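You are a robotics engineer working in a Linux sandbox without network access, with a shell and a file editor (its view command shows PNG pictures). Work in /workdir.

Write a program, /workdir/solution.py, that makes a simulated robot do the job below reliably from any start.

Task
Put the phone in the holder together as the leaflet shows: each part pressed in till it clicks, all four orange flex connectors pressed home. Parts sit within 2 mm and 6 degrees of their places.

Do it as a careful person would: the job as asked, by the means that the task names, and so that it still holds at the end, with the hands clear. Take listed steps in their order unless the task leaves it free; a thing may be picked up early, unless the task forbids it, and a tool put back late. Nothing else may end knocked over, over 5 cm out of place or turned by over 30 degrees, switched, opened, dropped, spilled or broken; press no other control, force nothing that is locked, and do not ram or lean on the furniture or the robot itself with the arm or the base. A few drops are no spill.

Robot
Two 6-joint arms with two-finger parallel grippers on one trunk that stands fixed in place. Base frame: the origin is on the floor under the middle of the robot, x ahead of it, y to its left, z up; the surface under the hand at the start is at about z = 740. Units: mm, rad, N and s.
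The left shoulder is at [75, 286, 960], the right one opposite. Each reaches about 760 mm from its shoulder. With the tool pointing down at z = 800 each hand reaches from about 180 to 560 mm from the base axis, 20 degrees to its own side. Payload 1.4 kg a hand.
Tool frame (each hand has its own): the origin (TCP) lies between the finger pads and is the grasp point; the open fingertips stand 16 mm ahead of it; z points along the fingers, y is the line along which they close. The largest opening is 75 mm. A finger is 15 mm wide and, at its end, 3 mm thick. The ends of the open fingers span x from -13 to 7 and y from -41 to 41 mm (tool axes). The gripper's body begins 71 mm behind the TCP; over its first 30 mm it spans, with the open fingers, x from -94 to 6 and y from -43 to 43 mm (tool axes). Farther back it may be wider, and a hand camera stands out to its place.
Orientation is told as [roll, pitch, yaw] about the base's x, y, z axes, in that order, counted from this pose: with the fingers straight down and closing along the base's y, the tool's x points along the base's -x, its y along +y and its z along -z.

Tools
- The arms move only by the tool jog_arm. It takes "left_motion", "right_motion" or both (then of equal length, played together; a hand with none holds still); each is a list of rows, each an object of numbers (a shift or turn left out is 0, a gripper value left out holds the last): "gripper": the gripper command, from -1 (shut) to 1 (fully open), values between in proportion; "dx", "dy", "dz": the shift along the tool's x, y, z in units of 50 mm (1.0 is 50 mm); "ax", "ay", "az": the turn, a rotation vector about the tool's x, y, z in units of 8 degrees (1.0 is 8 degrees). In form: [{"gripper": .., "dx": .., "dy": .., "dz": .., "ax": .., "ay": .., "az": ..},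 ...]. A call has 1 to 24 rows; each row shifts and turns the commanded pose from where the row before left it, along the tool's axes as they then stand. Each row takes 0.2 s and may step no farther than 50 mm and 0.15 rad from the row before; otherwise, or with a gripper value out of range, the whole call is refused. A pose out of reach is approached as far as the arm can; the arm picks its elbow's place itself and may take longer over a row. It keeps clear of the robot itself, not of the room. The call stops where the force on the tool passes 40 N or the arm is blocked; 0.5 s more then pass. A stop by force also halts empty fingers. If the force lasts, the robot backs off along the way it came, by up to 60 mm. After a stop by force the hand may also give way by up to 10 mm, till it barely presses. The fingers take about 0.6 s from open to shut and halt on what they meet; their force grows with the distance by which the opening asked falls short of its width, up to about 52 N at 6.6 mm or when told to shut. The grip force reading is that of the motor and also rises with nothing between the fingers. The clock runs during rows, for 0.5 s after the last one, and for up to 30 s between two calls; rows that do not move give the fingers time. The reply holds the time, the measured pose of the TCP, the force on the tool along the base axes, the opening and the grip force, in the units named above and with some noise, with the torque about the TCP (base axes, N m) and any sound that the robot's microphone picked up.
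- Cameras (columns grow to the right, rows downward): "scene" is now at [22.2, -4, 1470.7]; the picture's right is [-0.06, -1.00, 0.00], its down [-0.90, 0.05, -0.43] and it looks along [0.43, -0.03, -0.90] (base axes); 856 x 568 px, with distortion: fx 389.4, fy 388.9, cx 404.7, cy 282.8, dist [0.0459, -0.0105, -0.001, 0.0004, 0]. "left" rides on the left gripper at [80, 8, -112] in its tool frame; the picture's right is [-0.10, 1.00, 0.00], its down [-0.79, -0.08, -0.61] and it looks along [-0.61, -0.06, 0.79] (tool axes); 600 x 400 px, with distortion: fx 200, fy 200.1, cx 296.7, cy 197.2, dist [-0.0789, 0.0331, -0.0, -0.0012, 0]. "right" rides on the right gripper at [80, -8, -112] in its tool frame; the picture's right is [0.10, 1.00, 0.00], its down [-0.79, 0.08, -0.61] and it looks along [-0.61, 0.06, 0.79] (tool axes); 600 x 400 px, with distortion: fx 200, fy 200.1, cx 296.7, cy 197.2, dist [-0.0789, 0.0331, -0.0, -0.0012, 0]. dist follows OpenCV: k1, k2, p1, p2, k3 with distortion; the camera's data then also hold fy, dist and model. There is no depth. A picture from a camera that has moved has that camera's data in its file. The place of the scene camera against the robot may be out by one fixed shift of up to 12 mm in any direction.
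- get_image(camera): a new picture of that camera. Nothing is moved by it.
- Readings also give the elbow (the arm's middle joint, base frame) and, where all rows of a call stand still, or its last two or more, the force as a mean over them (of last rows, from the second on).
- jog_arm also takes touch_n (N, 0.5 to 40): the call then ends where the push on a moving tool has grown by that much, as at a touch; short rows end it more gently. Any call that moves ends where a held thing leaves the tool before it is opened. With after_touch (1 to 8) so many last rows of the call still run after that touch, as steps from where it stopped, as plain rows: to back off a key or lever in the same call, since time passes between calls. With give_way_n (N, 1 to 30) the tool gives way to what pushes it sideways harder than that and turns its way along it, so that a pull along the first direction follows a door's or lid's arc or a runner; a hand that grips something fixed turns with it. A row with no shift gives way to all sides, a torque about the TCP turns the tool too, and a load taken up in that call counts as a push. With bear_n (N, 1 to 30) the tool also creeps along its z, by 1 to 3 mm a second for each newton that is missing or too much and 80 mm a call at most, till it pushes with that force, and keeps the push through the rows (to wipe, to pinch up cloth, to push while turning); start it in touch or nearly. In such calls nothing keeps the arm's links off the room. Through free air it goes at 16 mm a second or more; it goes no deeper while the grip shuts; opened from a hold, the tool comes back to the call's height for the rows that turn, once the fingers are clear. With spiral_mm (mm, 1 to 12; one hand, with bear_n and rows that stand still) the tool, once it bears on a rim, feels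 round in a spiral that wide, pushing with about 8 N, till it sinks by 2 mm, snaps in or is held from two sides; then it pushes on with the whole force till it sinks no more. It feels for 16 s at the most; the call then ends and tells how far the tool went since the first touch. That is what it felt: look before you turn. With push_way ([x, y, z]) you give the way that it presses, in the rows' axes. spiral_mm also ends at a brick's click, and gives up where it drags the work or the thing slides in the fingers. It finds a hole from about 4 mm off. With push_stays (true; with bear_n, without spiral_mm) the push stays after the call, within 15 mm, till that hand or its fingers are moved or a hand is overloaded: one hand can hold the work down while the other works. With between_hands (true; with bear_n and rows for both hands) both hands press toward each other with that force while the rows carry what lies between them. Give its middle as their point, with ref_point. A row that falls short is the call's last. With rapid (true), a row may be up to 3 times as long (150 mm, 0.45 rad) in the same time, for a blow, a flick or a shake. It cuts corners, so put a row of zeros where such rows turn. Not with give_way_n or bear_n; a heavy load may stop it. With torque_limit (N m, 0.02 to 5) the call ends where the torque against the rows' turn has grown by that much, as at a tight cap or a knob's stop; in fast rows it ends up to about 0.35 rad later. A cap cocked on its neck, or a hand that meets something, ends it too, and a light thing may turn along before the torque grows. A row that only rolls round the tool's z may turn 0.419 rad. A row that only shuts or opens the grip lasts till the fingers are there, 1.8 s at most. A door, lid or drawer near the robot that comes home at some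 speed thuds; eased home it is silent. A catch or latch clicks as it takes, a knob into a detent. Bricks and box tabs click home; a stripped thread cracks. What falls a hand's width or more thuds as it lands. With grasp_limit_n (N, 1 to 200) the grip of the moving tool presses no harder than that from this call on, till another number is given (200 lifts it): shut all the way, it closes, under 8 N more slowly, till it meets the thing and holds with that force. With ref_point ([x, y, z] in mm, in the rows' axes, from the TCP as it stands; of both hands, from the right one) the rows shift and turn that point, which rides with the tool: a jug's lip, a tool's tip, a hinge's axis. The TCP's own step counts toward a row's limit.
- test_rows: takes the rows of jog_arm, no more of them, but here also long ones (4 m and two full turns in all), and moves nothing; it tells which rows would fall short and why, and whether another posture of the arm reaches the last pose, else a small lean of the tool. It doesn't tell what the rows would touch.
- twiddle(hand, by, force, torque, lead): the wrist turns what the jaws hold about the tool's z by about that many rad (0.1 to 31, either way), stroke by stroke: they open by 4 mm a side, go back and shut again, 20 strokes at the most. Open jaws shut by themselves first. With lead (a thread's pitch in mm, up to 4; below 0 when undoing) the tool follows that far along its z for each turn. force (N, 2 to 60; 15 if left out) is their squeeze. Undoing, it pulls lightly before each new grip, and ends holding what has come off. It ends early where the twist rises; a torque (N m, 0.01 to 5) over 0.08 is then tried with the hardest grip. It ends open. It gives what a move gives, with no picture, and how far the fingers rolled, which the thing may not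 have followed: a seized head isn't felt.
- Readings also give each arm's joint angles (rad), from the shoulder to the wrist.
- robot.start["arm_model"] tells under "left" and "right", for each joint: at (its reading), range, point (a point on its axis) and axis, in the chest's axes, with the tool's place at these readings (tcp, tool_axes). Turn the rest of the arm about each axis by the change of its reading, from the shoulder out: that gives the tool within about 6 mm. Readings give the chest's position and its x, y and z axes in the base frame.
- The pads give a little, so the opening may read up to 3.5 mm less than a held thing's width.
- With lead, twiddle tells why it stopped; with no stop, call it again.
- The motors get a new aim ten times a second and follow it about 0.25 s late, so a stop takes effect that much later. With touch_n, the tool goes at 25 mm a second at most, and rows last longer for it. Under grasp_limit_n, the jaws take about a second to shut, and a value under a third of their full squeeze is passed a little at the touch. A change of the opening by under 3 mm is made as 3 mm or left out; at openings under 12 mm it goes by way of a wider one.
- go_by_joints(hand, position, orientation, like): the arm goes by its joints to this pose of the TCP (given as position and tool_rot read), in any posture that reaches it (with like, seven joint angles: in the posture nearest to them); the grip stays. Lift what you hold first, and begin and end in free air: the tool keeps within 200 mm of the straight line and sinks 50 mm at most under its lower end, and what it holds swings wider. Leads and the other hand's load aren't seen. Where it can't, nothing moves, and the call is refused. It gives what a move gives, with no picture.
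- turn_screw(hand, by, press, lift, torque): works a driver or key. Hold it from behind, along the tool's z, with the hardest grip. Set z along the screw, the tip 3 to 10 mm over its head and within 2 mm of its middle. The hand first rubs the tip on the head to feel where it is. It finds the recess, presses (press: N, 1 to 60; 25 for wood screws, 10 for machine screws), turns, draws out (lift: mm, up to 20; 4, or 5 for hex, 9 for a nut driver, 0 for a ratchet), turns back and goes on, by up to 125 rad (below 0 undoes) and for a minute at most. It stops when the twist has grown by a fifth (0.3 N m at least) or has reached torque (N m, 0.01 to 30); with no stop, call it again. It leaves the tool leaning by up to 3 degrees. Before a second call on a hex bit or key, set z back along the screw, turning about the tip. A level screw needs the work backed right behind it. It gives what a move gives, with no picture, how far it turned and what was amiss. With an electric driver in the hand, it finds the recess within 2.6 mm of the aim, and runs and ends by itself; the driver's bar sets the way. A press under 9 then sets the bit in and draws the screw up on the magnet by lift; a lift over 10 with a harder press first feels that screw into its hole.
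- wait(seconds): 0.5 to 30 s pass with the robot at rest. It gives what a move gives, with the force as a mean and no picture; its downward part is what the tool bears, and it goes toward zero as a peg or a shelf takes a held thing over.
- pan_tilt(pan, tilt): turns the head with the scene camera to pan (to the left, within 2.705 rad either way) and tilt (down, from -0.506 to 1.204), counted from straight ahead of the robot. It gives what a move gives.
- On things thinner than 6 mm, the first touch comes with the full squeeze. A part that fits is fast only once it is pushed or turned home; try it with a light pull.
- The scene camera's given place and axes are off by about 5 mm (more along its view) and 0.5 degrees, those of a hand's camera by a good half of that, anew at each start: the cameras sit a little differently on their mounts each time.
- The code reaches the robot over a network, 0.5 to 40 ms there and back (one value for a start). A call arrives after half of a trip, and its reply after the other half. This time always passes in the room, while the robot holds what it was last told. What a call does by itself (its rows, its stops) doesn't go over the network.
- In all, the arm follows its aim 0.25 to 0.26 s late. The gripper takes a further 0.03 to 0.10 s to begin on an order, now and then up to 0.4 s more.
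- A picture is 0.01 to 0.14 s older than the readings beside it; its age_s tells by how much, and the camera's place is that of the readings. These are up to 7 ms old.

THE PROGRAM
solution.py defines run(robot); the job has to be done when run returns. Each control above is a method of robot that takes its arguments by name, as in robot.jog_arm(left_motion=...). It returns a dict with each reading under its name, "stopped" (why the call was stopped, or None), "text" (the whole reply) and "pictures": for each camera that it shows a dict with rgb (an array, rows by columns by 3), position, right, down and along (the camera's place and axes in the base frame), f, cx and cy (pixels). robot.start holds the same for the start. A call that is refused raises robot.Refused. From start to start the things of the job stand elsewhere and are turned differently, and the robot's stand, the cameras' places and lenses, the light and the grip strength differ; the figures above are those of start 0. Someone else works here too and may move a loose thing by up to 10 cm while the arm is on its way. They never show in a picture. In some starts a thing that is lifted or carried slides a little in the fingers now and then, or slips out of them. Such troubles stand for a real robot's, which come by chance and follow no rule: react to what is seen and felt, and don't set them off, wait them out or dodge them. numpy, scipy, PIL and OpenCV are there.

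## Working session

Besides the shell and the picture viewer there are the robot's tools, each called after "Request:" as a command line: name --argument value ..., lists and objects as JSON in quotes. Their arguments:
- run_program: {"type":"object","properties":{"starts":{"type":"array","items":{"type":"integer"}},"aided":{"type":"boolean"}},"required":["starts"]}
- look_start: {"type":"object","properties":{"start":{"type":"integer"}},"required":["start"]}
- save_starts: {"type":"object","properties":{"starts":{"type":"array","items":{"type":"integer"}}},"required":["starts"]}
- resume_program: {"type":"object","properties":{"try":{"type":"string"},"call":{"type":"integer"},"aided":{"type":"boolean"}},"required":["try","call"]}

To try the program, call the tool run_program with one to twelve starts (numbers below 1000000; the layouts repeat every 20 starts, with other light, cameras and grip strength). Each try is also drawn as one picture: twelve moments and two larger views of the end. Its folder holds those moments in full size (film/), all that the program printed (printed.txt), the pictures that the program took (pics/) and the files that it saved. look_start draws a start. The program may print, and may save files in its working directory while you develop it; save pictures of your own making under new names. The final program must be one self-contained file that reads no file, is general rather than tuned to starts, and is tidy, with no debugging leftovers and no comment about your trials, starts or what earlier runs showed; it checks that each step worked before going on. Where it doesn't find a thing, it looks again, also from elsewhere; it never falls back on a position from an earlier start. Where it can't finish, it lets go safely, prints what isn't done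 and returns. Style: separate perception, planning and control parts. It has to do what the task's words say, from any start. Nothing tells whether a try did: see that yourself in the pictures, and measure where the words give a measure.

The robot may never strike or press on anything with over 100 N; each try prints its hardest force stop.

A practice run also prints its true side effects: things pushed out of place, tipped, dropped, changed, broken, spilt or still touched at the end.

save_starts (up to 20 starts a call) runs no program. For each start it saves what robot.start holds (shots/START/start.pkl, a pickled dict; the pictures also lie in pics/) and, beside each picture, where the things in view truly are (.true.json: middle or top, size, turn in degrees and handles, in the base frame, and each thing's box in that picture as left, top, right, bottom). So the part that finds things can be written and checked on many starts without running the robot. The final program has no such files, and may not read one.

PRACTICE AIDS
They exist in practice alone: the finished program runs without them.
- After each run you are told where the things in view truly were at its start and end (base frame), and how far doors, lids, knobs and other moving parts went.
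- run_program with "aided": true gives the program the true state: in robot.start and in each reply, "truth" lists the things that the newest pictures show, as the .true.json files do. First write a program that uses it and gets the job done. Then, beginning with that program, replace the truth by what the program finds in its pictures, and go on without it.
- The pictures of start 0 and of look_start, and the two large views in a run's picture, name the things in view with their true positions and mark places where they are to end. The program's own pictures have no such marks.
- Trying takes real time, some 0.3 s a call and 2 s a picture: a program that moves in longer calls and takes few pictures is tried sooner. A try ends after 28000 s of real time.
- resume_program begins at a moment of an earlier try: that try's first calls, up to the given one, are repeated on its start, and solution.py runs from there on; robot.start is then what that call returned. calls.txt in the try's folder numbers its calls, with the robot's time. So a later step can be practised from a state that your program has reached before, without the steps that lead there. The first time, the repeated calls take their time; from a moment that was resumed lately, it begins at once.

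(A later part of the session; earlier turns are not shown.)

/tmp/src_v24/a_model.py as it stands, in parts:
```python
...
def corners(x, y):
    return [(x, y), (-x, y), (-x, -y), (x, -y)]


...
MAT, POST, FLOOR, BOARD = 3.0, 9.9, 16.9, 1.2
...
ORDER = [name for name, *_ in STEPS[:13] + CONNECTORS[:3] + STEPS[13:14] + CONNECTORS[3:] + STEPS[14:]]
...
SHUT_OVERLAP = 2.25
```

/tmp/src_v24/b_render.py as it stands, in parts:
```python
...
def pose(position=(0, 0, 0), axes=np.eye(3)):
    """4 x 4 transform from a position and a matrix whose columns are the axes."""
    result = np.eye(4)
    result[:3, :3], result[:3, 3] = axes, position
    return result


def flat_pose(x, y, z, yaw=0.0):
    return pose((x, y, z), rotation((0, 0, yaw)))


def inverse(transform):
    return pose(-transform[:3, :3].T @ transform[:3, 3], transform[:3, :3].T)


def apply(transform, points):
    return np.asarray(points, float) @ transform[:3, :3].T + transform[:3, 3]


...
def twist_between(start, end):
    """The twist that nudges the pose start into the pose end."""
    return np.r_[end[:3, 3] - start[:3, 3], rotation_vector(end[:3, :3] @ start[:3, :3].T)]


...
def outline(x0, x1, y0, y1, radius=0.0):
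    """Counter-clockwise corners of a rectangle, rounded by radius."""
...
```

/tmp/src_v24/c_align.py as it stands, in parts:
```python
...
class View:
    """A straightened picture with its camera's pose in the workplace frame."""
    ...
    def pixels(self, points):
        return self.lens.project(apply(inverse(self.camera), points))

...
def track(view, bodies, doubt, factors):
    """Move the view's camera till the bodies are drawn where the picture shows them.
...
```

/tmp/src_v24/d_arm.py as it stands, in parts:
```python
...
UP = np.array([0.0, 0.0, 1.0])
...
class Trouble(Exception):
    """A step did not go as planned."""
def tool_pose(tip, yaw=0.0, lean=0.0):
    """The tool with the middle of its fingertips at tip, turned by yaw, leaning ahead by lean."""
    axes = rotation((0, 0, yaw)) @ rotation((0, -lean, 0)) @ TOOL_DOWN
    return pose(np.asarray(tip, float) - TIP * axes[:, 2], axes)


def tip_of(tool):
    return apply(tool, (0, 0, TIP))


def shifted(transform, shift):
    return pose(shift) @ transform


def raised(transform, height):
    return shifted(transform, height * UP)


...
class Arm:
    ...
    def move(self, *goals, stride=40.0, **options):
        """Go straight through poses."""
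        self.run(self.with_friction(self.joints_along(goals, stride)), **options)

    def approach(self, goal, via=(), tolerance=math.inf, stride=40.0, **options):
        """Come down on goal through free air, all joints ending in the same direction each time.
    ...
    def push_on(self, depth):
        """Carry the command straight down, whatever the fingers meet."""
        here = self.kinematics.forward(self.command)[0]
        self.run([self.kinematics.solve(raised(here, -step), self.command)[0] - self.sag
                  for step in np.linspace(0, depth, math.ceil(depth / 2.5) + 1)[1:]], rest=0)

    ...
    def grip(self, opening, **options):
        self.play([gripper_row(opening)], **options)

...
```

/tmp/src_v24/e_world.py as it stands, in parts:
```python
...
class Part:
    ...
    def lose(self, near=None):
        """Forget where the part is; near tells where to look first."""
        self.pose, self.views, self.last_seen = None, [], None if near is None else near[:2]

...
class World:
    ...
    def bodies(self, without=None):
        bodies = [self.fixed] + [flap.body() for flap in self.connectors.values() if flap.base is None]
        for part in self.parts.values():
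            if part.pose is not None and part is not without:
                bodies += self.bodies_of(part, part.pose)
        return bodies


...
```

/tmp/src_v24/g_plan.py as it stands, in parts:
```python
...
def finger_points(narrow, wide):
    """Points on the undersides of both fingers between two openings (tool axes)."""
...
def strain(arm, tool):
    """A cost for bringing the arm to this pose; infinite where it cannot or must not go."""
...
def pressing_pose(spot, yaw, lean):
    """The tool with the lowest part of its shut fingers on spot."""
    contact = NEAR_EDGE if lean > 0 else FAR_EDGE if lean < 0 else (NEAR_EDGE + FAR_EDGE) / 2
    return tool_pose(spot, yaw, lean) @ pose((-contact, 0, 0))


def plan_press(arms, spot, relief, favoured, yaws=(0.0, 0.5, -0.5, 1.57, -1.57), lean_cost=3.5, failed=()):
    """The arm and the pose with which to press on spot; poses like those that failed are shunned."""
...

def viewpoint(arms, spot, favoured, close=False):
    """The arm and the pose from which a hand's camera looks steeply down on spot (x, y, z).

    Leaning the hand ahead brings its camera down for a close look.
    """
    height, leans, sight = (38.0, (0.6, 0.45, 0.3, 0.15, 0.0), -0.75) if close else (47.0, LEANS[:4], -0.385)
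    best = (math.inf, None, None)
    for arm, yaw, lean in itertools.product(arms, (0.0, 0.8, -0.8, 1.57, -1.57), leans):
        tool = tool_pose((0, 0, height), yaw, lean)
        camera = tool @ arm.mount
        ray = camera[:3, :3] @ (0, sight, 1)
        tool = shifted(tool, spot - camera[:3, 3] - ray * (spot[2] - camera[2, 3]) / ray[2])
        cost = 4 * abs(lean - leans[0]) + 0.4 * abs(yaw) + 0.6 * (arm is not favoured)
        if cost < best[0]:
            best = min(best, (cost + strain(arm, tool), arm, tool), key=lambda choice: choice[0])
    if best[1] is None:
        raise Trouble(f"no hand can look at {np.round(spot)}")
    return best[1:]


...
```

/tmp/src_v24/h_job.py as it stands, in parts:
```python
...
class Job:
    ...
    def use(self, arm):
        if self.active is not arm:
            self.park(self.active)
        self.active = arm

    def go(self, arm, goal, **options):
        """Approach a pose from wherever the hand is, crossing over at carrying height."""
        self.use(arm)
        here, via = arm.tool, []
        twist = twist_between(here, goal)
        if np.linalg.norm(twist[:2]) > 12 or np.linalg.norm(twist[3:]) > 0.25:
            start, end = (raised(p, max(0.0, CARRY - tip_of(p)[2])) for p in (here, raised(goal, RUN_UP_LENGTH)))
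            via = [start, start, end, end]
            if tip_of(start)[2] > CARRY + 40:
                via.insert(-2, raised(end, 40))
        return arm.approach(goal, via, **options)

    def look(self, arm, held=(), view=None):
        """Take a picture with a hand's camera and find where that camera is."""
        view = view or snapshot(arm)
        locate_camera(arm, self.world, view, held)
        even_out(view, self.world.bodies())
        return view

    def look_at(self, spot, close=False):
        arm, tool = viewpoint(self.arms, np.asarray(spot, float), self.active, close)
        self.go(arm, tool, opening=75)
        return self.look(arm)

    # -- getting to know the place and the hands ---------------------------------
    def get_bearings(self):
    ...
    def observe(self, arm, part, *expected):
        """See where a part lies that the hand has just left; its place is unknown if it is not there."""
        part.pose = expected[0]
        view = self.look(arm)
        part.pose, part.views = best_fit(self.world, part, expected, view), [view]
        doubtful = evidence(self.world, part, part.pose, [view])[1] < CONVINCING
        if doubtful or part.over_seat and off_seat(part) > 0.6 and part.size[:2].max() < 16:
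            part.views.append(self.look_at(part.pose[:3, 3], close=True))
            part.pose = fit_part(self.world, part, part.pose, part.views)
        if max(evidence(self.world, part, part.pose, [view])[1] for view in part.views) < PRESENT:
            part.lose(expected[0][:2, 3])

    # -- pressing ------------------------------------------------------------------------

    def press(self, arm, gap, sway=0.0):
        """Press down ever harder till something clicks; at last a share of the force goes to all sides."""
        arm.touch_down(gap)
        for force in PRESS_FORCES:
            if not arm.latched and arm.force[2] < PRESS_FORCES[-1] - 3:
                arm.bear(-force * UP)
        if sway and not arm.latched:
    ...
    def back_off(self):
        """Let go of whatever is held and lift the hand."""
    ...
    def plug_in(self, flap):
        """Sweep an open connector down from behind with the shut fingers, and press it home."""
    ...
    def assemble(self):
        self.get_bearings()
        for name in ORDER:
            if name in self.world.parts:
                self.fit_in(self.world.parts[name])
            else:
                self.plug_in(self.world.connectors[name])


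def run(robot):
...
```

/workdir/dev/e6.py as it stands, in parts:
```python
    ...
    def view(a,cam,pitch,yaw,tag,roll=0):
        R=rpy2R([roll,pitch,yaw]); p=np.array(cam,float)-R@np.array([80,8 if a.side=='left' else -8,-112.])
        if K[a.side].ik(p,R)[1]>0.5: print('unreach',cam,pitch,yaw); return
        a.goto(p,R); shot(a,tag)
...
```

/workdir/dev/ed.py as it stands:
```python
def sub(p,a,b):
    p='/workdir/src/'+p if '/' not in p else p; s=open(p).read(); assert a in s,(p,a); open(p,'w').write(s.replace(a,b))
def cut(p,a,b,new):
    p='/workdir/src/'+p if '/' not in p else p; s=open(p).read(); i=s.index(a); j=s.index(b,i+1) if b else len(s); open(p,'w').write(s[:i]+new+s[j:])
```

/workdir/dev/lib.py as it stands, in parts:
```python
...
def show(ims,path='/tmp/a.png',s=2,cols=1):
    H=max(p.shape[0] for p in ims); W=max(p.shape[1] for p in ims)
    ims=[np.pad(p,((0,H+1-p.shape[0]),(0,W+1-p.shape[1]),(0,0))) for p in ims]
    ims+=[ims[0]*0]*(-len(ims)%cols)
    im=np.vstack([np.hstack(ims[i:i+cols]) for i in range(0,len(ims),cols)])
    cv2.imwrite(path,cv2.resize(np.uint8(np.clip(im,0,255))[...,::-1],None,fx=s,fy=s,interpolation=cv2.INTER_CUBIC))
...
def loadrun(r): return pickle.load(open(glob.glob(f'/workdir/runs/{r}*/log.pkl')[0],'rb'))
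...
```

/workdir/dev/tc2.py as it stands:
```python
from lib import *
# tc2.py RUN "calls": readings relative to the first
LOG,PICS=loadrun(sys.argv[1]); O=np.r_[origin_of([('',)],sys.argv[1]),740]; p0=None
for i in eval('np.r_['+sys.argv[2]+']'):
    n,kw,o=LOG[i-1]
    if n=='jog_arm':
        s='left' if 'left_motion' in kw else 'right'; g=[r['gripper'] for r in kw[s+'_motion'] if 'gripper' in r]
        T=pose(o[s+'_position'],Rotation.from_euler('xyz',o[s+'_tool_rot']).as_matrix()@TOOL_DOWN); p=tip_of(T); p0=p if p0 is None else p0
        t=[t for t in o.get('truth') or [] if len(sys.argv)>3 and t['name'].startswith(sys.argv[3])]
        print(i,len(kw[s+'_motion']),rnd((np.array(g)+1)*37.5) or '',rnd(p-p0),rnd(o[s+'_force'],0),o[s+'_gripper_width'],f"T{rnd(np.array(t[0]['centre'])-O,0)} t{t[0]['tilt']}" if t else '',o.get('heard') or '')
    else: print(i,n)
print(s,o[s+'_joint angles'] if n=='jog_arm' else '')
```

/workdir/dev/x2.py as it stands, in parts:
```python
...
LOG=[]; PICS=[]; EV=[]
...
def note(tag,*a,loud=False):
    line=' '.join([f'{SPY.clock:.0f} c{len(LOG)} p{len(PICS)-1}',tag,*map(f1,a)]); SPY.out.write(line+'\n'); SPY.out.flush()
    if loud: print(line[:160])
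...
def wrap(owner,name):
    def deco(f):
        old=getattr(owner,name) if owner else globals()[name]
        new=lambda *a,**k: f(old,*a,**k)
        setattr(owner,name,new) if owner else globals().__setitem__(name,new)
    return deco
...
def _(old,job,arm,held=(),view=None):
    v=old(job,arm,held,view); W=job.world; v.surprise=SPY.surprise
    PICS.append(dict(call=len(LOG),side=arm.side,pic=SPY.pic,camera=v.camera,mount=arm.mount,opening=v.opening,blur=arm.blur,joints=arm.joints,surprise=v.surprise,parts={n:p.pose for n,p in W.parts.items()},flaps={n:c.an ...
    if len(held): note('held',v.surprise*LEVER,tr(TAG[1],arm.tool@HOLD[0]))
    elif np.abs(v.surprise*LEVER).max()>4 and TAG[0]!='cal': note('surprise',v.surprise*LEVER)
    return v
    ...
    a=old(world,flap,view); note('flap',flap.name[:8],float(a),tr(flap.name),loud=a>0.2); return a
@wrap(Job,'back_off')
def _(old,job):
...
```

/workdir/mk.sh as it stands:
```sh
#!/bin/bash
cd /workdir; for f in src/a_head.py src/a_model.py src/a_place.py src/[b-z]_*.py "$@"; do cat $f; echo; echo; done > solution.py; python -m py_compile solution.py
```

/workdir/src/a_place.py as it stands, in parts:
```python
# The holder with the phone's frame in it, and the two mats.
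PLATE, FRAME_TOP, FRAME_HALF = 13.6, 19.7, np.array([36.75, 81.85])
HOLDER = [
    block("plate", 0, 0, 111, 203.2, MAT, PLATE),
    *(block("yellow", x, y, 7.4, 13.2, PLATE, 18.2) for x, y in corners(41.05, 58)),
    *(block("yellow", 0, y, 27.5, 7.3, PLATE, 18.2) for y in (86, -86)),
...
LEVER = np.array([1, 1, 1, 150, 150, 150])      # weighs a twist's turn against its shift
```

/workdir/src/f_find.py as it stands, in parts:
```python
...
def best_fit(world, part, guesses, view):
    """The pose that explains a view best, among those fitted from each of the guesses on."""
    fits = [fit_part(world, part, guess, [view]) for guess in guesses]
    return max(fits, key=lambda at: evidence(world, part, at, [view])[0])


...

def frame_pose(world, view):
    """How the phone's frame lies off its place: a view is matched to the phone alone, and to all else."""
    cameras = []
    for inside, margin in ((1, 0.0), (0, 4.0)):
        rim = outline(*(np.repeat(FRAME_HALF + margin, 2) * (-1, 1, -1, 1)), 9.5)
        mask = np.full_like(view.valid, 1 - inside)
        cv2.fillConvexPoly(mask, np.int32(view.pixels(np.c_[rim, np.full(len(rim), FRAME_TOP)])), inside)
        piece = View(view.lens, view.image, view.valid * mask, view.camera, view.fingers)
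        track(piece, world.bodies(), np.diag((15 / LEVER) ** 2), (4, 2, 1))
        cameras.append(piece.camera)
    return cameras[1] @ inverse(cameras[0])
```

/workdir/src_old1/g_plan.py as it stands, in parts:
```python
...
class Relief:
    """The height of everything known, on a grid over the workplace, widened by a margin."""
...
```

```bash
cd /workdir && python - <<'E'
import sys; sys.path.insert(0,'dev')
from ed import *
cut('f_find.py','def frame_pose',None,'''def frame_rim(margin):
    rim = outline(*(np.repeat(FRAME_HALF + margin, 2) * (-1, 1, -1, 1)), 9.5)
    return np.c_[rim, np.full(len(rim), FRAME_TOP)]


def frame_shifts(world, view):
    """How far the phone's frame lies off its place at each stop of the holder.

    The view is matched to the phone alone, and then to all but the phone.
    """
    cameras = []
    for inside, margin in ((1, 0.0), (0, 4.0)):
        mask = np.full_like(view.valid, 1 - inside)
        cv2.fillConvexPoly(mask, np.int32(view.pixels(frame_rim(margin)).clip(-9999, 9999)), inside)
        piece = View(view.lens, view.image, view.valid * mask, view.camera, view.fingers)
        track(piece, world.bodies(), np.diag((15 / LEVER) ** 2), (4, 2, 1))
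        cameras.append(piece.camera)
    return apply(cameras[1] @ inverse(cameras[0]), AT_STOPS) - AT_STOPS


def rides_on_stop(shifts):
    return shifts[:, 2].max() > 3.0
''')
sub('a_place.py','''PLATE, FRAME_TOP, FRAME_HALF = 13.6, 19.7, np.array([36.75, 81.85])
''','''PLATE, FRAME_TOP, FRAME_HALF = 13.6, 19.7, np.array([36.75, 81.85])
AT_STOPS = np.array([(x, y, FRAME_TOP) for x, y in corners(36.75, 58) + [(0, 81.85), (0, -81.85)]])
OUTWARD = np.trunc(AT_STOPS / (*FRAME_HALF, math.inf))      # the frame's rim at the stops, and the way it faces
''')
sub('g_plan.py','''def viewpoint(''','''def plan_push(arms, stop, shift, relief, favoured):
    """The arm, and the poses between which its shut fingers push the phone's frame off a stop."""
    spot, outward = AT_STOPS[stop] + 0.5 * UP, OUTWARD[stop]
    arm, tool = plan_press(arms, spot + 12 * outward, relief, favoured)
    fingers = apply(tool, finger_points(-SHUT_OVERLAP, -SHUT_OVERLAP)) - spot
    gap = (fingers[fingers[:, 2] < 3.5] @ outward).min()
    return arm, shifted(tool, (max(shift @ outward, 0) + 6 - gap) * outward), shifted(tool, (-4 - gap) * outward)


def viewpoint(''')
sub('h_job.py','''    def look_at(self, spot, close=False):
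        arm, tool = viewpoint(self.arms, np.asarray(spot, float), self.active, close)
        self.go(arm, tool, opening=75)
        return self.look(arm)
''','''    def look_at(self, spot, close=False, loose=()):
        """Look at a spot; loose lists point sets round what cannot tell where the camera is."""
        arm, tool = viewpoint(self.arms, np.asarray(spot, float), self.active, close)
        self.go(arm, tool, opening=75)
        return self.look(arm, [apply(inverse(arm.tool), points) for points in loose])
''')
sub('h_job.py','''        part.pose, part.views = best_fit(self.world, part, expected, view), [view]
''','''        part.pose, part.views = best_fit(self.world, part, expected, view), [view]
        if part.pose[2, 3] > PLATE and rides_on_stop(frame_shifts(self.world, view)) and self.seat_frame():
            return part.lose(expected[0][:2, 3])
''')
sub('h_job.py','''    # -- pressing ---''','''    def seat_frame(self):
        """Push the phone's frame back wherever it rides on a stop of the holder; returns whether it did."""
        pushes = np.zeros(len(AT_STOPS))
        for _ in range(8):
            shifts = frame_shifts(self.world, self.look_at((0, 0, FLOOR), loose=[frame_rim(4.0)]))
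            if not rides_on_stop(shifts):
                return pushes.any()
            stop = np.argmax((shifts * (UP + OUTWARD)).sum(1) - 3 * pushes)
            pushes[stop] += 1
            arm, start, end = plan_push(self.arms, stop, shifts[stop], Relief([self.world.fixed]), self.active)
            self.use(arm)
            arm.grip(0)
            self.go(arm, start, tolerance=1.2)
            arm.move(end, end, start, stride=3)
        raise Trouble("the phone's frame does not lie in its holder")

    # -- pressing ---''')
sub('h_job.py','''        self.use(arm)
        arm.grip(0)
        if np.linalg.norm(twist_between(arm.tool, tool)''','''        self.use(arm)
        arm.grip(0)
        if arm.opening > 3:
            arm.grip(75)
            part.lose(tip_of(arm.tool))
            raise Trouble(f"the {part.name} was left hanging in the fingers")
        if np.linalg.norm(twist_between(arm.tool, tool)''')
sub('h_job.py','''                self.plug_in(self.world.connectors[name])
''','''                self.plug_in(self.world.connectors[name])
        self.seat_frame()
''')
E
grep -n "def run" -A12 src/h_job.py
```

```text
355:def run(robot):
356-    job = Job(robot)
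357-    try:
358-        job.assemble()
359-    except (Trouble, robot.Refused) as trouble:
360-        things = {**job.world.parts, **job.world.connectors}
361-        print(f"Stopped: {trouble}. Not done: {', '.join(name for name in ORDER if not things[name].done)}.")
362-    with contextlib.suppress(Trouble, robot.Refused):
363-        job.back_off()
364-        job.park(job.active)
```

```bash
cd /workdir && python - <<'E'
import sys; sys.path.insert(0,'dev')
from ed import *
sub('h_job.py','''            self.use(arm)
            arm.grip(0)
            self.go(arm, start, tolerance=1.2)
            arm.move(end, end, start, stride=3)
''','''            try:
                self.use(arm)
                arm.grip(0)
                self.go(arm, start, tolerance=1.2)
                arm.move(end, end, start, stride=3)
            except Trouble:
                self.back_off()
''')
sub('h_job.py','''        print(f"Stopped: {trouble}. Not done: {', '.join(name for name in ORDER if not things[name].done)}.")
''','''        left = [name for name in ORDER if not things[name].done] or ["seating the frame"]
        print(f"Stopped: {trouble}. Not done: {', '.join(left)}.")
''')
sub('dev/x2.py','''@wrap(Job,'back_off')''','''@wrap(None,'frame_shifts')
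def _(old,world,view):
    s=old(world,view); t=SPY.truth.get('phone frame') if 'phone frame' in SPY.fresh else None
    if s[:,2].max()>2: note('SHIFTS',s[:,2],s[:,:2].mean(0),t and (t['centre'],t['tilt'],t['yaw']),loud=True)
    return s
@wrap(Job,'back_off')''')
E
cat > dev/x3.py <<'E'
def assemble(job):
    job.get_bearings()
    for k,(dx,dy,dyaw,side) in enumerate([(3,0,0,1),(-3,0,0,1),(0,3,0,-1),(0,-3,0,1),(2,2,0.06,-1),(-6,5,-0.1,1),(4,0,0.0,-1)]):
        tools=[(strain(a,tool_pose((33.4*side,0,17.5),y,l))+3*abs(l),i,y,l) for i,a in enumerate(job.arms) for y in(1.57,-1.57) for l in (0,0.15,0.3)]
        _,i,y,l=min(tools); arm=job.arms[i]; tool=pressing_pose((33.4*side,0,17.5),y,l)
        try:
            job.go(arm,raised(tool,14),opening=17); job.look(arm)
            e=arm.approach(raised(tool,1.5),tolerance=1.0); arm.push_on(1.6+e[2]); arm.grip(0,grasp_limit_n=45); w=arm.opening
            arm.move(raised(tool,12),stride=5); T=flat_pose(dx,dy,0,dyaw)@tool
            arm.move(raised(T,12),raised(T,6),stride=3,rest=2); arm.grip(14,grasp_limit_n=15); arm.move(raised(T,30))
        except Trouble as t:
            print('setup',t); job.back_off()
        n=len(LOG); print('CASE',dx,dy,dyaw,'w',w)
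        try: r=job.seat_frame()
        except Trouble as t: r=t
        t=SPY.truth.get('phone frame'); print(' ->',r,len(LOG)-n,'phone frame' in SPY.fresh,t and (t['centre'],t['tilt'],t['yaw']),max([np.linalg.norm(o.get('left_force',0)) for _,_,o in LOG[n:]]))
        job.look_at((0,0,FLOOR))
Job.assemble=assemble
E
./mk.sh dev/x2.py dev/x3.py
```

```text
(no output)
```

Request:
run_program --starts '[358,346]' --aided true

```text
start 358: the program crashed; ended at 77 s after 48 calls; force stops 0; side effects: none; picture: runs/036_start358/film.png
truly, at the start (base frame, mm): light sensor middle [361.0, 225.0, 752.0], turned -85.0 degrees; logic board middle [521.0, 120.0, 751.0], turned -94.0 degrees; copper shield middle [419.0, 129.0, 744.0], turned -75.0 degrees; tin shield middle [370.0, 196.0, 744.0], turned -107.0 degrees; main camera middle [392.0, 229.0, 745.0], turned -83.0 degrees; port board middle [372.0, -211.0, 752.0], turned -84.0 degrees; brass shield middle [386.0, -286.0, 744.0], turned -78.0 degrees; vibration motor middle [364.0, -337.0, 752.0], turned -90.0 degrees; loudspeaker middle [457.0, -225.0, 745.0], turned -97.0 degrees; pouch battery middle [518.0, -233.0, 752.0], turned -87.0 degrees; camera cover middle [532.0, 224.0, 750.0], turned -89.0 degrees; speaker cover middle [523.0, -337.0, 750.0], turned -96.0 degrees; phone frame middle [476.0, -50.0, 757.0], turned -90.0 degrees; round cell middle [358.0, -580.0, 752.0], turned -90.0 degrees; round cell middle [407.0, -580.0, 752.0], turned 90.0 degrees; round cell middle [457.0, -580.0, 752.0], turned -90.0 degrees
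truly, at the end (base frame, mm): selfie camera middle [361.0, 105.0, 752.0], turned -82.0 degrees; earpiece middle [404.0, 203.0, 745.0], turned -83.0 degrees; light sensor middle [361.0, 225.0, 752.0], turned -85.0 degrees; logic board middle [521.0, 120.0, 751.0], turned -94.0 degrees; copper shield middle [419.0, 129.0, 744.0], turned -75.0 degrees; tin shield middle [370.0, 196.0, 744.0], turned -107.0 degrees; main camera middle [392.0, 229.0, 745.0], turned -83.0 degrees; wide-angle camera middle [464.0, 175.0, 752.0], turned -95.0 degrees; port board middle [372.0, -211.0, 752.0], turned -84.0 degrees; brass shield middle [386.0, -286.0, 744.0], turned -78.0 degrees; loudspeaker middle [457.0, -225.0, 745.0], turned -97.0 degrees; earphone jack middle [456.0, -318.0, 745.0], turned -87.0 degrees; pouch battery middle [518.0, -233.0, 752.0], turned -87.0 degrees; camera cover middle [532.0, 224.0, 750.0], turned -89.0 degrees; speaker cover middle [523.0, -337.0, 750.0], turned -96.0 degrees; port connector middle [478.0, -95.0, 768.0], turned to 120.0 degrees (shut 0.0, open 125.0)
truly, parts that move: fingerprint connector turns from 0 (shut) to 125 (open) degrees: 120 at the start, 120 to 120 on the way, 120 at the end; display connector turns from 0 (shut) to 125 (open) degrees: 120 at the start, 120 to 120 on the way, 120 at the end; port connector turns from 0 (shut) to 125 (open) degrees: 120 at the start, 120 to 120 on the way, 120 at the end
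59 c40 p10 FRAME [474.0, -51.0, 765.0] 1
61 c41 p10 FRAME [479.0, -50.0, 763.0] 0
63 c42 p10 FRAME [479.0, -50.0, 759.0] 4
CASE 3 0 0 w 6.5
Traceback (most recent call last):
  File "solution.py", line 2230, in run
    _run(SPY)
    ~~~~^^^^^
  File "solution.py", line 2098, in run
    job.assemble()
    ~~~~~~~~~~~~^^
  File "solution.py", line 2251, in assemble
    try: r=job.seat_frame()
           ~~~~~~~~~~~~~~^^
  File "solution.py", line 1948, in seat_frame
    shifts = frame_shifts(self.world, self.look_at((0, 0, FLOOR), loose=[frame_rim(4.0)]))
                                      ~~~~~~~~~~~~^^^^^^^^^^^^^^^^^^^^^^^^^^^^^^^^^^^^^^^
  File "solution.py", line 1790, in look_at
    return self.look(arm, [apply(inverse(arm.tool), points) for points in loose])
           ~~~~~~~~~^^^^^^^^^^^^^^^^^^^^^^^^^^^^^^^^^^^^^^^^^^^^^^^^^^^^^^^^^^^^^
  File "solution.py", line 2146, in <lambda>
    new=lambda *a,**k: f(old,*a,**k)
                       ~^^^^^^^^^^^^
  File "solution.py", line 2156, in _
    if len(held): note('held',v.surprise*LEVER,tr(TAG[1],arm.tool@HOLD[0]))
                                                         ~~~~~~~~^~~~~~~~
ValueError: matmul: Input operand 1 does not have enough dimensions (has 0, gufunc core with signature (n?,k),(k,m?)->(n?,m?) requires 1)

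start 346: the program crashed; ended at 70 s after 47 calls; force stops 0; side effects: none; picture: runs/036_start346/film.png
truly, at the start (base frame, mm): earpiece middle [264.0, 396.0, 745.0], turned -96.0 degrees; light sensor middle [261.0, 425.0, 752.0], turned -85.0 degrees; logic board middle [421.0, 320.0, 751.0], turned -94.0 degrees; copper shield middle [312.0, 304.0, 751.0], turned -83.0 degrees; tin shield middle [331.0, 423.0, 744.0], turned -83.0 degrees; main camera middle [355.0, 318.0, 745.0], turned -89.0 degrees; wide-angle camera middle [364.0, 375.0, 752.0], turned -95.0 degrees; port board middle [264.0, -13.0, 752.0], turned -85.0 degrees; brass shield middle [306.0, -59.0, 744.0], turned -95.0 degrees; vibration motor middle [264.0, -137.0, 752.0], turned -90.0 degrees; loudspeaker middle [360.0, -50.0, 745.0], turned -104.0 degrees; earphone jack middle [346.0, -134.0, 745.0], turned -82.0 degrees; pouch battery middle [418.0, -33.0, 752.0], turned -87.0 degrees; camera cover middle [434.0, 425.0, 750.0], turned -90.0 degrees; speaker cover middle [418.0, -137.0, 750.0], turned -94.0 degrees; display connector middle [381.0, 178.0, 765.0], turned to 120.0 degrees (shut 0.0, open 125.0)
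truly, at the end (base frame, mm): logic board middle [421.0, 320.0, 751.0], turned -94.0 degrees; copper shield middle [312.0, 304.0, 751.0], turned -83.0 degrees; main camera middle [355.0, 318.0, 745.0], turned -89.0 degrees; wide-angle camera middle [364.0, 375.0, 752.0], turned -95.0 degrees; port board middle [264.0, -13.0, 752.0], turned -85.0 degrees; brass shield middle [306.0, -59.0, 744.0], turned -95.0 degrees; vibration motor middle [264.0, -137.0, 752.0], turned -90.0 degrees; loudspeaker middle [360.0, -50.0, 745.0], turned -104.0 degrees; earphone jack middle [346.0, -134.0, 745.0], turned -82.0 degrees; pouch battery middle [418.0, -33.0, 752.0], turned -87.0 degrees; camera cover middle [434.0, 425.0, 750.0], turned -90.0 degrees; speaker cover middle [418.0, -137.0, 750.0], turned -94.0 degrees; display connector middle [381.0, 178.0, 765.0], turned to 120.0 degrees (shut 0.0, open 125.0); phone frame middle [376.0, 150.0, 757.0], turned -90.0 degrees; port connector middle [376.0, 105.0, 766.0], turned to 120.0 degrees (shut 0.0, open 125.0); fingerprint connector middle [366.0, 178.0, 765.0], turned to 120.0 degrees (shut 0.0, open 125.0)
truly, parts that move: display connector turns from 0 (shut) to 125 (open) degrees: 120 at the start, 120 to 120 on the way, 120 at the end; port connector turns from 0 (shut) to 125 (open) degrees: 120 at the start, 120 to 120 on the way, 120 at the end; fingerprint connector turns from 0 (shut) to 125 (open) degrees: 120 at the start, 120 to 120 on the way, 120 at the end
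60 c42 p10 >> stopped in row 4 (left hand): the held thing left the tool; the commanded pose is now the measured one
setup the left arm stopped: stopped in row 4 (left hand): the held thing left the tool; the commanded pose is now the measured one
60 c42 p10 TROUBLE the left arm stopped: stopped in row 4 (left hand): the held thing left the tool; the commanded pose is now the measured one
CASE 3 0 0 w 6.8
Traceback (most recent call last):
  File "solution.py", line 2230, in run
    _run(SPY)
    ~~~~^^^^^
  File "solution.py", line 2098, in run
    job.assemble()
    ~~~~~~~~~~~~^^
  File "solution.py", line 2251, in assemble
    try: r=job.seat_frame()
           ~~~~~~~~~~~~~~^^
  File "solution.py", line 1948, in seat_frame
    shifts = frame_shifts(self.world, self.look_at((0, 0, FLOOR), loose=[frame_rim(4.0)]))
                                      ~~~~~~~~~~~~^^^^^^^^^^^^^^^^^^^^^^^^^^^^^^^^^^^^^^^
  File "solution.py", line 1790, in look_at
    return self.look(arm, [apply(inverse(arm.tool), points) for points in loose])
           ~~~~~~~~~^^^^^^^^^^^^^^^^^^^^^^^^^^^^^^^^^^^^^^^^^^^^^^^^^^^^^^^^^^^^^
  File "solution.py", line 2146, in <lambda>
    new=lambda *a,**k: f(old,*a,**k)
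                       ~^^^^^^^^^^^^
  File "solution.py", line 2156, in _
    if len(held): note('held',v.surprise*LEVER,tr(TAG[1],arm.tool@HOLD[0]))
                                                         ~~~~~~~~^~~~~~~~
ValueError: matmul: Input operand 1 does not have enough dimensions (has 0, gufunc core with signature (n?,k),(k,m?)->(n?,m?) requires 1)
```

```bash
cd /workdir && python - <<'E'
import sys; sys.path.insert(0,'dev')
from ed import *
sub('dev/x2.py',"    v=old(job,arm,held,view); W=job.world; v.surprise=SPY.surprise\n","    v=old(job,arm,held,view); W=job.world; v.surprise=SPY.surprise; held=[h for h in held if len(h)==8]\n")
E
./mk.sh dev/x2.py dev/x3.py
```

```text
(no output)
```

Request:
run_program --starts '[358,346]' --aided true

```text
start 358: the program ran to its end; ended at 806 s after 317 calls; force stops 0; side effects: none; picture: runs/037_start358/film.png
truly, at the start (base frame, mm): light sensor middle [361.0, 225.0, 752.0], turned -85.0 degrees; logic board middle [521.0, 120.0, 751.0], turned -94.0 degrees; copper shield middle [419.0, 129.0, 744.0], turned -75.0 degrees; tin shield middle [370.0, 196.0, 744.0], turned -107.0 degrees; main camera middle [392.0, 229.0, 745.0], turned -83.0 degrees; port board middle [372.0, -211.0, 752.0], turned -84.0 degrees; brass shield middle [386.0, -286.0, 744.0], turned -78.0 degrees; vibration motor middle [364.0, -337.0, 752.0], turned -90.0 degrees; loudspeaker middle [457.0, -225.0, 745.0], turned -97.0 degrees; pouch battery middle [518.0, -233.0, 752.0], turned -87.0 degrees; camera cover middle [532.0, 224.0, 750.0], turned -89.0 degrees; speaker cover middle [523.0, -337.0, 750.0], turned -96.0 degrees; phone frame middle [476.0, -50.0, 757.0], turned -90.0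 degrees; round cell middle [358.0, -580.0, 752.0], turned -90.0 degrees; round cell middle [407.0, -580.0, 752.0], turned 90.0 degrees; round cell middle [457.0, -580.0, 752.0], turned -90.0 degrees
truly, at the end (base frame, mm): selfie camera middle [361.0, 105.0, 752.0], turned -82.0 degrees; earpiece middle [404.0, 203.0, 745.0], turned -83.0 degrees; light sensor middle [361.0, 225.0, 752.0], turned -85.0 degrees; logic board middle [521.0, 120.0, 751.0], turned -94.0 degrees; copper shield middle [419.0, 129.0, 744.0], turned -75.0 degrees; tin shield middle [370.0, 196.0, 744.0], turned -107.0 degrees; main camera middle [392.0, 229.0, 745.0], turned -83.0 degrees; wide-angle camera middle [464.0, 175.0, 752.0], turned -95.0 degrees; port board middle [372.0, -211.0, 752.0], turned -84.0 degrees; brass shield middle [386.0, -286.0, 744.0], turned -78.0 degrees; loudspeaker middle [457.0, -225.0, 745.0], turned -97.0 degrees; earphone jack middle [456.0, -318.0, 745.0], turned -87.0 degrees; pouch battery middle [518.0, -233.0, 752.0], turned -87.0 degrees; camera cover middle [532.0, 224.0, 750.0], turned -89.0 degrees; speaker cover middle [523.0, -337.0, 750.0], turned -96.0 degrees; round cell middle [358.0, -580.0, 752.0], turned -90.0 degrees
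truly, parts that move: fingerprint connector turns from 0 (shut) to 125 (open) degrees: 120 at the start, 120 to 120 on the way, 120 at the end; display connector turns from 0 (shut) to 125 (open) degrees: 120 at the start, 120 to 120 on the way, 120 at the end; port connector turns from 0 (shut) to 125 (open) degrees: 120 at the start, 120 to 120 on the way, 120 at the end; pouch battery connector turns from 0 (shut) to 125 (open) degrees: 95 at the start, 95 to 95 on the way, 95 at the end
, 0, -90.0) 11.116204388189342
514 c202 p32 FRAME [475.0, -49.0, 766.0] 1
516 c203 p32 FRAME [474.0, -53.0, 762.0] 0
518 c204 p32 FRAME [474.0, -53.0, 761.0] 4
CASE 0 -3 0 w 6.5
533 c210 p33 SHIFTS [1.5 5.7 7.5 3.3 3.3 5.8] [-1.7 -2.4] None
554 c216 p34 SHIFTS [1.6 5.8 7.2 3 3.4 5.4] [-0.1 -1.8] None
572 c223 p35 SHIFTS [2.1 5.4 5.4 2.1 3.8 3.7] [0 0.9] None
594 c230 p36 SHIFTS [2.3 2.1 0.8 1 2.4 0.7] [-0.1 0.9] None
 -> True 24 False ([477.0, -49.0, 759.0], 2, -90.0) 1.6401219466856727
609 c235 p37 FRAME [476.0, -49.0, 758.0] 1
613 c239 p38 FRAME [473.0, -49.0, 764.0] 2
614 c240 p38 FRAME [476.0, -47.0, 762.0] 1
616 c241 p38 FRAME [476.0, -48.0, 761.0] 0
CASE 2 2 0.06 w 6.8
632 c247 p39 SHIFTS [5.4 5.6 5.2 5 5.6 5] [0.2 2.7] None
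657 c255 p40 SHIFTS [8.1 3.7 1 5.4 6.5 2.6] [1.5 2.1] None
672 c260 p41 SHIFTS [5.4 5.1 1.2 1.5 6 0.6] [-0.8 2.6] None
698 c269 p42 SHIFTS [5 4.8 1.2 1.4 5.7 0.6] [-0.7 1.8] None
723 c278 p43 SHIFTS [1.3 2.6 2 0.7 2 1.3] [-0.6 -0.1] None
 -> True 35 False ([476.0, -49.0, 758.0], 1, -90.0) 12.199180300331658
725 c280 p44 FRAME [475.0, -50.0, 758.0] 1
743 c287 p45 FRAME [476.0, -50.0, 757.0] 0
744 c288 p45 FRAME [476.0, -51.0, 758.0] 1
746 c289 p45 >> stopped in row 4 (right hand): the held thing left the tool; the commanded pose is now the measured one
setup the right arm stopped: stopped in row 4 (right hand): the held thing left the tool; the commanded pose is now the measured one
746 c289 p45 TROUBLE the right arm stopped: stopped in row 4 (right hand): the held thing left the tool; the commanded pose is now the measured one
CASE -6 5 -0.1 w 0.8
761 c294 p46 SHIFTS [1.4 1.1 1.8 2.1 1.1 2.1] [-0.2 -0.6] None
 -> False 4 False ([476.0, -49.0, 758.0], 1, -90.0) 1.392838827718412
783 c305 p48 >> stopped in row 4 (right hand): the held thing left the tool; the commanded pose is now the measured one
setup the right arm stopped: stopped in row 4 (right hand): the held thing left the tool; the commanded pose is now the measured one
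783 c305 p48 TROUBLE the right arm stopped: stopped in row 4 (right hand): the held thing left the tool; the commanded pose is now the measured one
CASE 4 0 0.0 w 6.5
799 c311 p49 SHIFTS [1.4 1.3 2 2.1 1.2 2.2] [-0.3 -0.6] None
 -> False 4 False ([476.0, -51.0, 758.0], 1, -90.0) 1.4628738838327795
806 c317 p50 FINAL unseen ['light', 'selfi', 'earpi', 'logic', 'tin s', 'coppe', 'wide-', 'main ', 'port ', 'brass', 'vibra', 'earph', 'louds', 'pouch', 'speak'
done 0 0 clock 806 calls 317 pics 51 real 757 cpu 40

start 346: the program ran to its end; ended at 1128 s after 497 calls; force stops 1, the hardest at 40 N; side effects: none; picture: runs/037_start346/film.png
truly, at the start (base frame, mm): earpiece middle [264.0, 396.0, 745.0], turned -96.0 degrees; light sensor middle [261.0, 425.0, 752.0], turned -85.0 degrees; logic board middle [421.0, 320.0, 751.0], turned -94.0 degrees; copper shield middle [312.0, 304.0, 751.0], turned -83.0 degrees; tin shield middle [331.0, 423.0, 744.0], turned -83.0 degrees; main camera middle [355.0, 318.0, 745.0], turned -89.0 degrees; wide-angle camera middle [364.0, 375.0, 752.0], turned -95.0 degrees; port board middle [264.0, -13.0, 752.0], turned -85.0 degrees; brass shield middle [306.0, -59.0, 744.0], turned -95.0 degrees; vibration motor middle [264.0, -137.0, 752.0], turned -90.0 degrees; loudspeaker middle [360.0, -50.0, 745.0], turned -104.0 degrees; earphone jack middle [346.0, -134.0, 745.0], turned -82.0 degrees; pouch battery middle [418.0, -33.0, 752.0], turned -87.0 degrees; camera cover middle [434.0, 425.0, 750.0], turned -90.0 degrees; speaker cover middle [418.0, -137.0, 750.0], turned -94.0 degrees; display connector middle [381.0, 178.0, 765.0], turned to 120.0 degrees (shut 0.0, open 125.0)
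truly, at the end (base frame, mm): earpiece middle [264.0, 396.0, 745.0], turned -96.0 degrees; logic board middle [421.0, 320.0, 751.0], turned -94.0 degrees; copper shield middle [312.0, 304.0, 751.0], turned -83.0 degrees; main camera middle [355.0, 318.0, 745.0], turned -89.0 degrees; wide-angle camera middle [364.0, 375.0, 752.0], turned -95.0 degrees; port board middle [264.0, -13.0, 752.0], turned -85.0 degrees; brass shield middle [306.0, -59.0, 744.0], turned -95.0 degrees; vibration motor middle [264.0, -137.0, 752.0], turned -90.0 degrees; loudspeaker middle [360.0, -50.0, 745.0], turned -104.0 degrees; earphone jack middle [346.0, -134.0, 745.0], turned -82.0 degrees; pouch battery middle [418.0, -33.0, 752.0], turned -87.0 degrees; camera cover middle [434.0, 425.0, 750.0], turned -90.0 degrees; speaker cover middle [418.0, -137.0, 750.0], turned -94.0 degrees; round cell middle [258.0, -380.0, 752.0], turned -90.0 degrees; round cell middle [307.0, -380.0, 752.0], turned 90.0 degrees; round cell middle [357.0, -380.0, 752.0], turned -90.0 degrees
truly, parts that move: display connector turns from 0 (shut) to 125 (open) degrees: 120 at the start, 120 to 120 on the way, 120 at the end; port connector turns from 0 (shut) to 125 (open) degrees: 120 at the start, 120 to 120 on the way, 120 at the end; fingerprint connector turns from 0 (shut) to 125 (open) degrees: 120 at the start, 120 to 120 on the way, 120 at the end
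IFTS [5 0.3 0.9 5.5 2.5 3.3] [2.1 0.4] None
781 c341 p51 SHIFTS [5 0.3 0.8 5.5 2.6 3.3] [2.1 0.5] None
 -> the phone's frame does not lie in its holder 61 False ([379.0, 149.0, 759.0], 4, -91.0) 8.857200460642177
811 c354 p53 FRAME [377.0, 150.0, 760.0] 2
812 c355 p53 FRAME [376.0, 150.0, 762.0] 4
813 c356 p53 FRAME [379.0, 150.0, 761.0] 3
815 c357 p53 FRAME [379.0, 150.0, 760.0] 1
CASE -6 5 -0.1 w 0.8
826 c363 p54 SHIFTS [5.1 3.9 2.1 3.4 4.9 2.4] [2.6 0.2] None
845 c370 p55 SHIFTS [5.1 3.9 2.2 3.3 4.9 2.4] [2.6 0.2] None
864 c377 p56 SHIFTS [5.1 4 2.2 3.3 4.9 2.4] [2.6 0.2] None
882 c384 p57 SHIFTS [5.2 4 2.1 3.3 5 2.3] [2.6 0.2] None
901 c391 p58 SHIFTS [5.1 4 2.2 3.3 4.9 2.4] [2.6 0.2] None
919 c398 p59 SHIFTS [5 4 2.3 3.3 4.8 2.4] [2.6 0.2] None
937 c405 p60 SHIFTS [5 0.9 1.1 5.2 2.9 3.1] [2.6 0.3] None
937 c405 p60 FRAME [379.0, 150.0, 759.0] 3
958 c413 p61 SHIFTS [5.1 0.9 1 5.2 3 3.1] [2.6 0.3] None
 -> the phone's frame does not lie in its holder 58 False ([378.0, 150.0, 759.0], 4, -91.0) 8.99110671719561
990 c427 p63 FRAME [380.0, 150.0, 759.0] 4
992 c429 p63 >> stopped in row 3 (left hand): the force on the tool passed its limit at 40 N (the readings are from after the stop); the commanded pose is now t
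setup the left arm stopped: stopped in row 3 (left hand): the force on the tool passed its limit at 40 N (the readings are from after the stop); the commanded pose is now the measured one
992 c429 p63 TROUBLE the left arm stopped: stopped in row 3 (left hand): the force on the tool passed its limit at 40 N (the readings are from after the stop); 
CASE 4 0 0.0 w 6.8
1002 c434 p64 SHIFTS [5.1 0.3 0.9 5.7 2.6 3.4] [4.4 0.6] ([381.0, 150.0, 759.0], 4, -90.0)
1016 c441 p65 SHIFTS [4.9 0.3 0.9 5.6 2.5 3.4] [3 0.3] ([379.0, 150.0, 759.0], 4, -91.0)
1031 c448 p66 SHIFTS [5 0.3 0.9 5.6 2.5 3.4] [3 0.3] None
1045 c455 p67 SHIFTS [5.2 0.2 0.8 5.7 2.6 3.3] [2.9 0.3] ([379.0, 150.0, 759.0], 4, -91.0)
1059 c462 p68 SHIFTS [5.1 0.2 0.9 5.7 2.5 3.4] [2.3 0.2] None
1074 c469 p69 SHIFTS [5 0.2 0.9 5.7 2.5 3.4] [2.3 0.2] None
1090 c477 p70 SHIFTS [5.1 0.2 0.8 5.7 2.5 3.4] [2.2 0.2] None
1105 c484 p71 SHIFTS [5.1 0.2 0.8 5.6 2.6 3.3] [2.3 0.2] None
 -> the phone's frame does not lie in its holder 60 False ([379.0, 150.0, 759.0], 4, -91.0) 8.84816365128946
1128 c497 p72 FINAL unseen ['light', 'selfi', 'earpi', 'logic', 'tin s', 'coppe', 'wide-', 'main ', 'port ', 'brass', 'vibra', 'earph', 'louds', 'pouch', 'speak
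done 0 0 clock 1128 calls 497 pics 73 real 1150 cpu 38
```

```bash
cd /workdir && grep -h "CASE\|SHIFTS\|^ ->" runs/037_start358/printed.txt | head -20 | cut -c1-120;  grep -h "CASE\|SHIFTS\|^ ->" runs/037_start346/printed.txt | head -42| cut -c1-120; cd dev; python tc2.py 037_start346 435:470 "phone frame"; cat > v.py <<'E'
from lib import *
LOG,PICS=loadrun('037_start346')
show([PICS[i]['pic']['rgb'][30:220,130:470] for i in (64,71)],s=2,cols=2)
E
python v.py
```

```text
CASE 3 0 0 w 0.8
79 c49 p11 SHIFTS [5.4 1.6 0.9 4.8 3.6 2.7] [1.1 0.8] None
110 c59 p12 SHIFTS [5.4 1.4 0.8 4.8 3.6 2.6] [0.9 0.7] None
126 c65 p13 SHIFTS [5.4 1.5 0.9 4.8 3.6 2.7] [0.9 0.7] None
152 c74 p14 SHIFTS [5.4 1.4 0.8 4.7 3.5 2.6] [0.9 0.7] None
181 c83 p15 SHIFTS [2.6 2.3 0.9 1.2 2.7 0.7] [0 0.7] None
 -> True 38 False ([476.0, -50.0, 757.0], 0, -90.0) 10.872442227944925
CASE -3 0 0 w 6.5
222 c101 p18 SHIFTS [1.3 5.5 7.2 3.1 3 5.5] [-3.6 -1.1] None
241 c106 p19 SHIFTS [1.4 5.4 4.6 0.6 3.6 2.4] [-1.8 0.1] None
 -> True 17 False ([476.0, -50.0, 758.0], 1, -91.0) 1.2206555615733703
CASE 0 3 0 w 6.5
303 c131 p23 SHIFTS [5.2 5 1.2 1.4 5.9 0.5] [-0.7 3.1] None
328 c140 p24 SHIFTS [5.1 4.9 1.2 1.4 5.8 0.6] [-0.7 3.2] None
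353 c149 p25 SHIFTS [5.2 4.7 1.3 1.7 5.7 0.8] [-0.6 2.2] None
376 c156 p26 SHIFTS [4.8 4.7 1.3 1.3 5.5 0.6] [0.3 2.2] None
405 c165 p27 SHIFTS [4.6 4.5 1.2 1.3 5.3 0.5] [0.2 2.1] None
434 c174 p28 SHIFTS [4.9 4.9 1.4 1.4 5.6 0.7] [-0.4 2] None
456 c181 p29 SHIFTS [4.7 4.9 1.3 1.2 5.5 0.5] [0.5 1.7] None
473 c187 p30 SHIFTS [4.6 4.7 1.3 1.3 5.3 0.6] [0.5 1.7] None
CASE 3 0 0 w 6.8
77 c51 p11 SHIFTS [5.1 0.2 0.9 5.8 2.5 3.5] [4 0.2] None
98 c59 p12 SHIFTS [5.1 0.2 0.8 5.7 2.5 3.4] [4 0.1] ([381.0, 150.0, 759.0], 4, -90.0)
116 c66 p13 SHIFTS [5.1 0.2 0.8 5.8 2.5 3.4] [2.5 0.3] ([379.0, 150.0, 759.0], 4, -89.0)
135 c73 p14 SHIFTS [5.2 0.2 0.9 5.8 2.6 3.5] [2.5 0.3] ([379.0, 150.0, 759.0], 4, -89.0)
153 c80 p15 SHIFTS [5.2 0.2 0.8 5.7 2.6 3.4] [2.5 0.3] ([379.0, 150.0, 759.0], 4, -89.0)
171 c87 p16 SHIFTS [5.2 0.2 0.9 5.9 2.5 3.5] [2.3 0.3] ([379.0, 150.0, 759.0], 4, -88.0)
190 c94 p17 SHIFTS [5.2 0.3 0.7 5.7 2.6 3.3] [2.4 0.3] ([379.0, 150.0, 759.0], 4, -88.0)
210 c102 p18 SHIFTS [5.1 0.2 1 5.8 2.5 3.6] [2.5 0.3] None
 -> the phone's frame does not lie in its holder 60 False ([379.0, 150.0, 759.0], 4, -88.0) 8.691950298983537
CASE -3 0 0 w 6.6
258 c125 p21 SHIFTS [4.6 0.3 1.2 5.5 2.2 3.6] [0.8 -0.1] None
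276 c132 p22 SHIFTS [4.5 0.3 1.2 5.5 2.2 3.5] [0.3 -0.2] ([377.0, 150.0, 759.0], 3, -89.0)
294 c139 p23 SHIFTS [4.4 0.3 1.3 5.5 2.1 3.6] [0.3 -0.1] ([377.0, 150.0, 759.0], 3, -89.0)
315 c147 p24 SHIFTS [5 0.2 0.8 5.5 2.5 3.3] [1 0.8] ([377.0, 151.0, 759.0], 4, -89.0)
334 c154 p25 SHIFTS [4.7 0.2 0.7 5.2 2.3 3.1] [0 0.7] ([376.0, 150.0, 759.0], 4, -89.0)
352 c161 p26 SHIFTS [4.4 0.2 1.1 5.3 2.2 3.4] [-0.1 -0] ([376.0, 150.0, 759.0], 3, -89.0)
371 c168 p27 SHIFTS [4.7 0.2 0.8 5.3 2.4 3.1] [-0.1 -0] None
391 c176 p28 SHIFTS [4.7 0.2 0.7 5.3 2.3 3.1] [-0.1 -0] None
 -> the phone's frame does not lie in its holder 60 False ([376.0, 150.0, 759.0], 3, -89.0) 8.492349498224858
CASE 0 3 0 w 6.6
440 c198 p31 SHIFTS [1.9 0.2 0.8 2.5 1 1.7] [0.2 0.5] None
 -> False 4 False ([376.0, 150.0, 759.0], 3, -89.0) 3.478505426185217
CASE 0 -3 0 w 6.8
468 c215 p34 SHIFTS [1.8 0.9 5 5.9 0.5 6.3] [0.5 -3.4] None
487 c222 p35 SHIFTS [1.9 1 5 5.8 0.6 6.2] [0.5 -3.5] None
505 c229 p36 SHIFTS [1.9 1 4.9 5.8 0.6 6.1] [0.5 -3.5] None
523 c236 p37 SHIFTS [4.8 0.1 0.8 5.4 2.4 3.2] [0.5 0.7] ([377.0, 150.0, 759.0], 4, -90.0)
541 c243 p38 SHIFTS [4.8 0.2 0.7 5.3 2.4 3.2] [0.5 0.7] None
561 c251 p39 SHIFTS [4.8 0.2 0.8 5.4 2.4 3.2] [0.4 0.7] ([377.0, 150.0, 759.0], 4, -90.0)
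579 c258 p40 SHIFTS [4.8 0.1 0.8 5.4 2.3 3.2] [0.8 -0.1] None
597 c265 p41 SHIFTS [4.9 0.3 0.8 5.4 2.5 3.2] [0.7 -0.1] None
 -> the phone's frame does not lie in its holder 59 False ([377.0, 150.0, 759.0], 4, -90.0) 8.757853618324527
CASE 2 2 0.06 w 0.0
644 c288 p44 SHIFTS [5 0.3 0.8 5.5 2.5 3.3] [2.6 0.2] None
662 c295 p45 SHIFTS [5 0.3 0.7 5.5 2.5 3.2] [1.9 0.5] None
682 c303 p46 SHIFTS [5.1 0.2 0.8 5.7 2.5 3.3] [1.9 0.4] None
703 c311 p47 SHIFTS [5 0.3 0.9 5.6 2.5 3.4] [1.9 0.5] ([378.0, 150.0, 759.0], 4, -91.0)
723 c319 p48 SHIFTS [5 0.3 0.9 5.5 2.5 3.3] [1.8 0.5] None
742 c326 p49 SHIFTS [5 0.2 0.9 5.7 2.5 3.4] [2.1 -0.2] ([379.0, 149.0, 759.0], 4, -91.0)
762 c334 p50 SHIFTS [5 0.3 0.9 5.5 2.5 3.3] [2.1 0.4] None
781 c341 p51 SHIFTS [5 0.3 0.8 5.5 2.6 3.3] [2.1 0.5] None
435 1 [0] [0, 0, 0] [1, 0, 0] 0.0 T[5, 0, 19] t4 
436 11  [20, -55.9, -25.2] [-7, 4, 2] 0.0  
437 8  [20, -56.1, -24.4] [-5, 3, 2] 0.0  
438 12  [23, -52.8, -24.4] [-8, 3, 1] 0.0  
439 11 [75] [4, 1.3, 1.4] [-1, 0, 2] 74.9  
440 8 [75] [3.4, -0.3, 0.8] [-1, 1, 2] 74.9 T[3, 0, 19] t4 
441 get_image
442 1 [0] [2.2, 0, -0.9] [4, -1, 1] 0.0 T[3, 0, 19] t4 
443 11  [24.7, 65.5, -26.8] [-1, 0, 3] 0.0  
444 8  [23.1, 64.9, -26.3] [-1, 1, 3] 0.0  
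445 12  [21.8, 67.4, -26.3] [-7, 1, 2] 0.0  
446 11 [75] [1.6, 2.3, 1.9] [-1, 0, 3] 75.0  
447 8 [75] [1.8, 1, 1.2] [0, 2, 3] 75.0  
448 get_image
449 1 [0] [0.5, 1.9, -1.1] [2, 0, 0] 0.0 T[3, 0, 19] t4 
450 11  [23.3, 66.2, -27.1] [-6, 3, 1] 0.0  
451 8  [24.1, 65.4, -26.5] [0, 1, 2] 0.0  
452 12  [23, 67.9, -27.4] [-7, 2, 1] 0.0  
453 11 [75] [1.7, 1, 1] [2, 0, 2] 74.6  
454 8 [75] [1.9, 0.7, 0.6] [-1, 1, 2] 74.6 T[3, 0, 19] t4 
455 get_image
456 1 [0] [0.7, 1.4, -1.7] [0, 0, 0] 0.0 T[3, 0, 19] t4 
457 11  [17.4, -54.9, -24.1] [-2, 2, 2] 0.0  
458 8  [18, -55.5, -24.5] [-1, 1, 2] 0.0  
459 10  [17.5, -54.1, -24.6] [-8, 3, 2] 0.0  
460 11 [75] [2.9, 1.7, -0.1] [-6, 3, 1] 74.6  
461 8 [75] [4.9, 1.2, 2.6] [-1, 1, 4] 74.6  
462 get_image
463 1 [0] [4.8, 1.5, 1.6] [-6, 2, 1] 0.0  
464 12  [-35.4, -89.2, -23.1] [1, 0, 3] 0.0  
465 8  [-33.7, -90, -23.8] [-3, 3, 2] 0.0  
466 10  [-34.2, -91, -23.2] [-5, 4, 2] 0.0  
467 12 [75] [3.1, 1.9, 1.1] [-6, 3, 2] 74.6  
468 8 [75] [3.5, 0.1, 1.9] [1, 0, 1] 74.6  
469 get_image
left 
```

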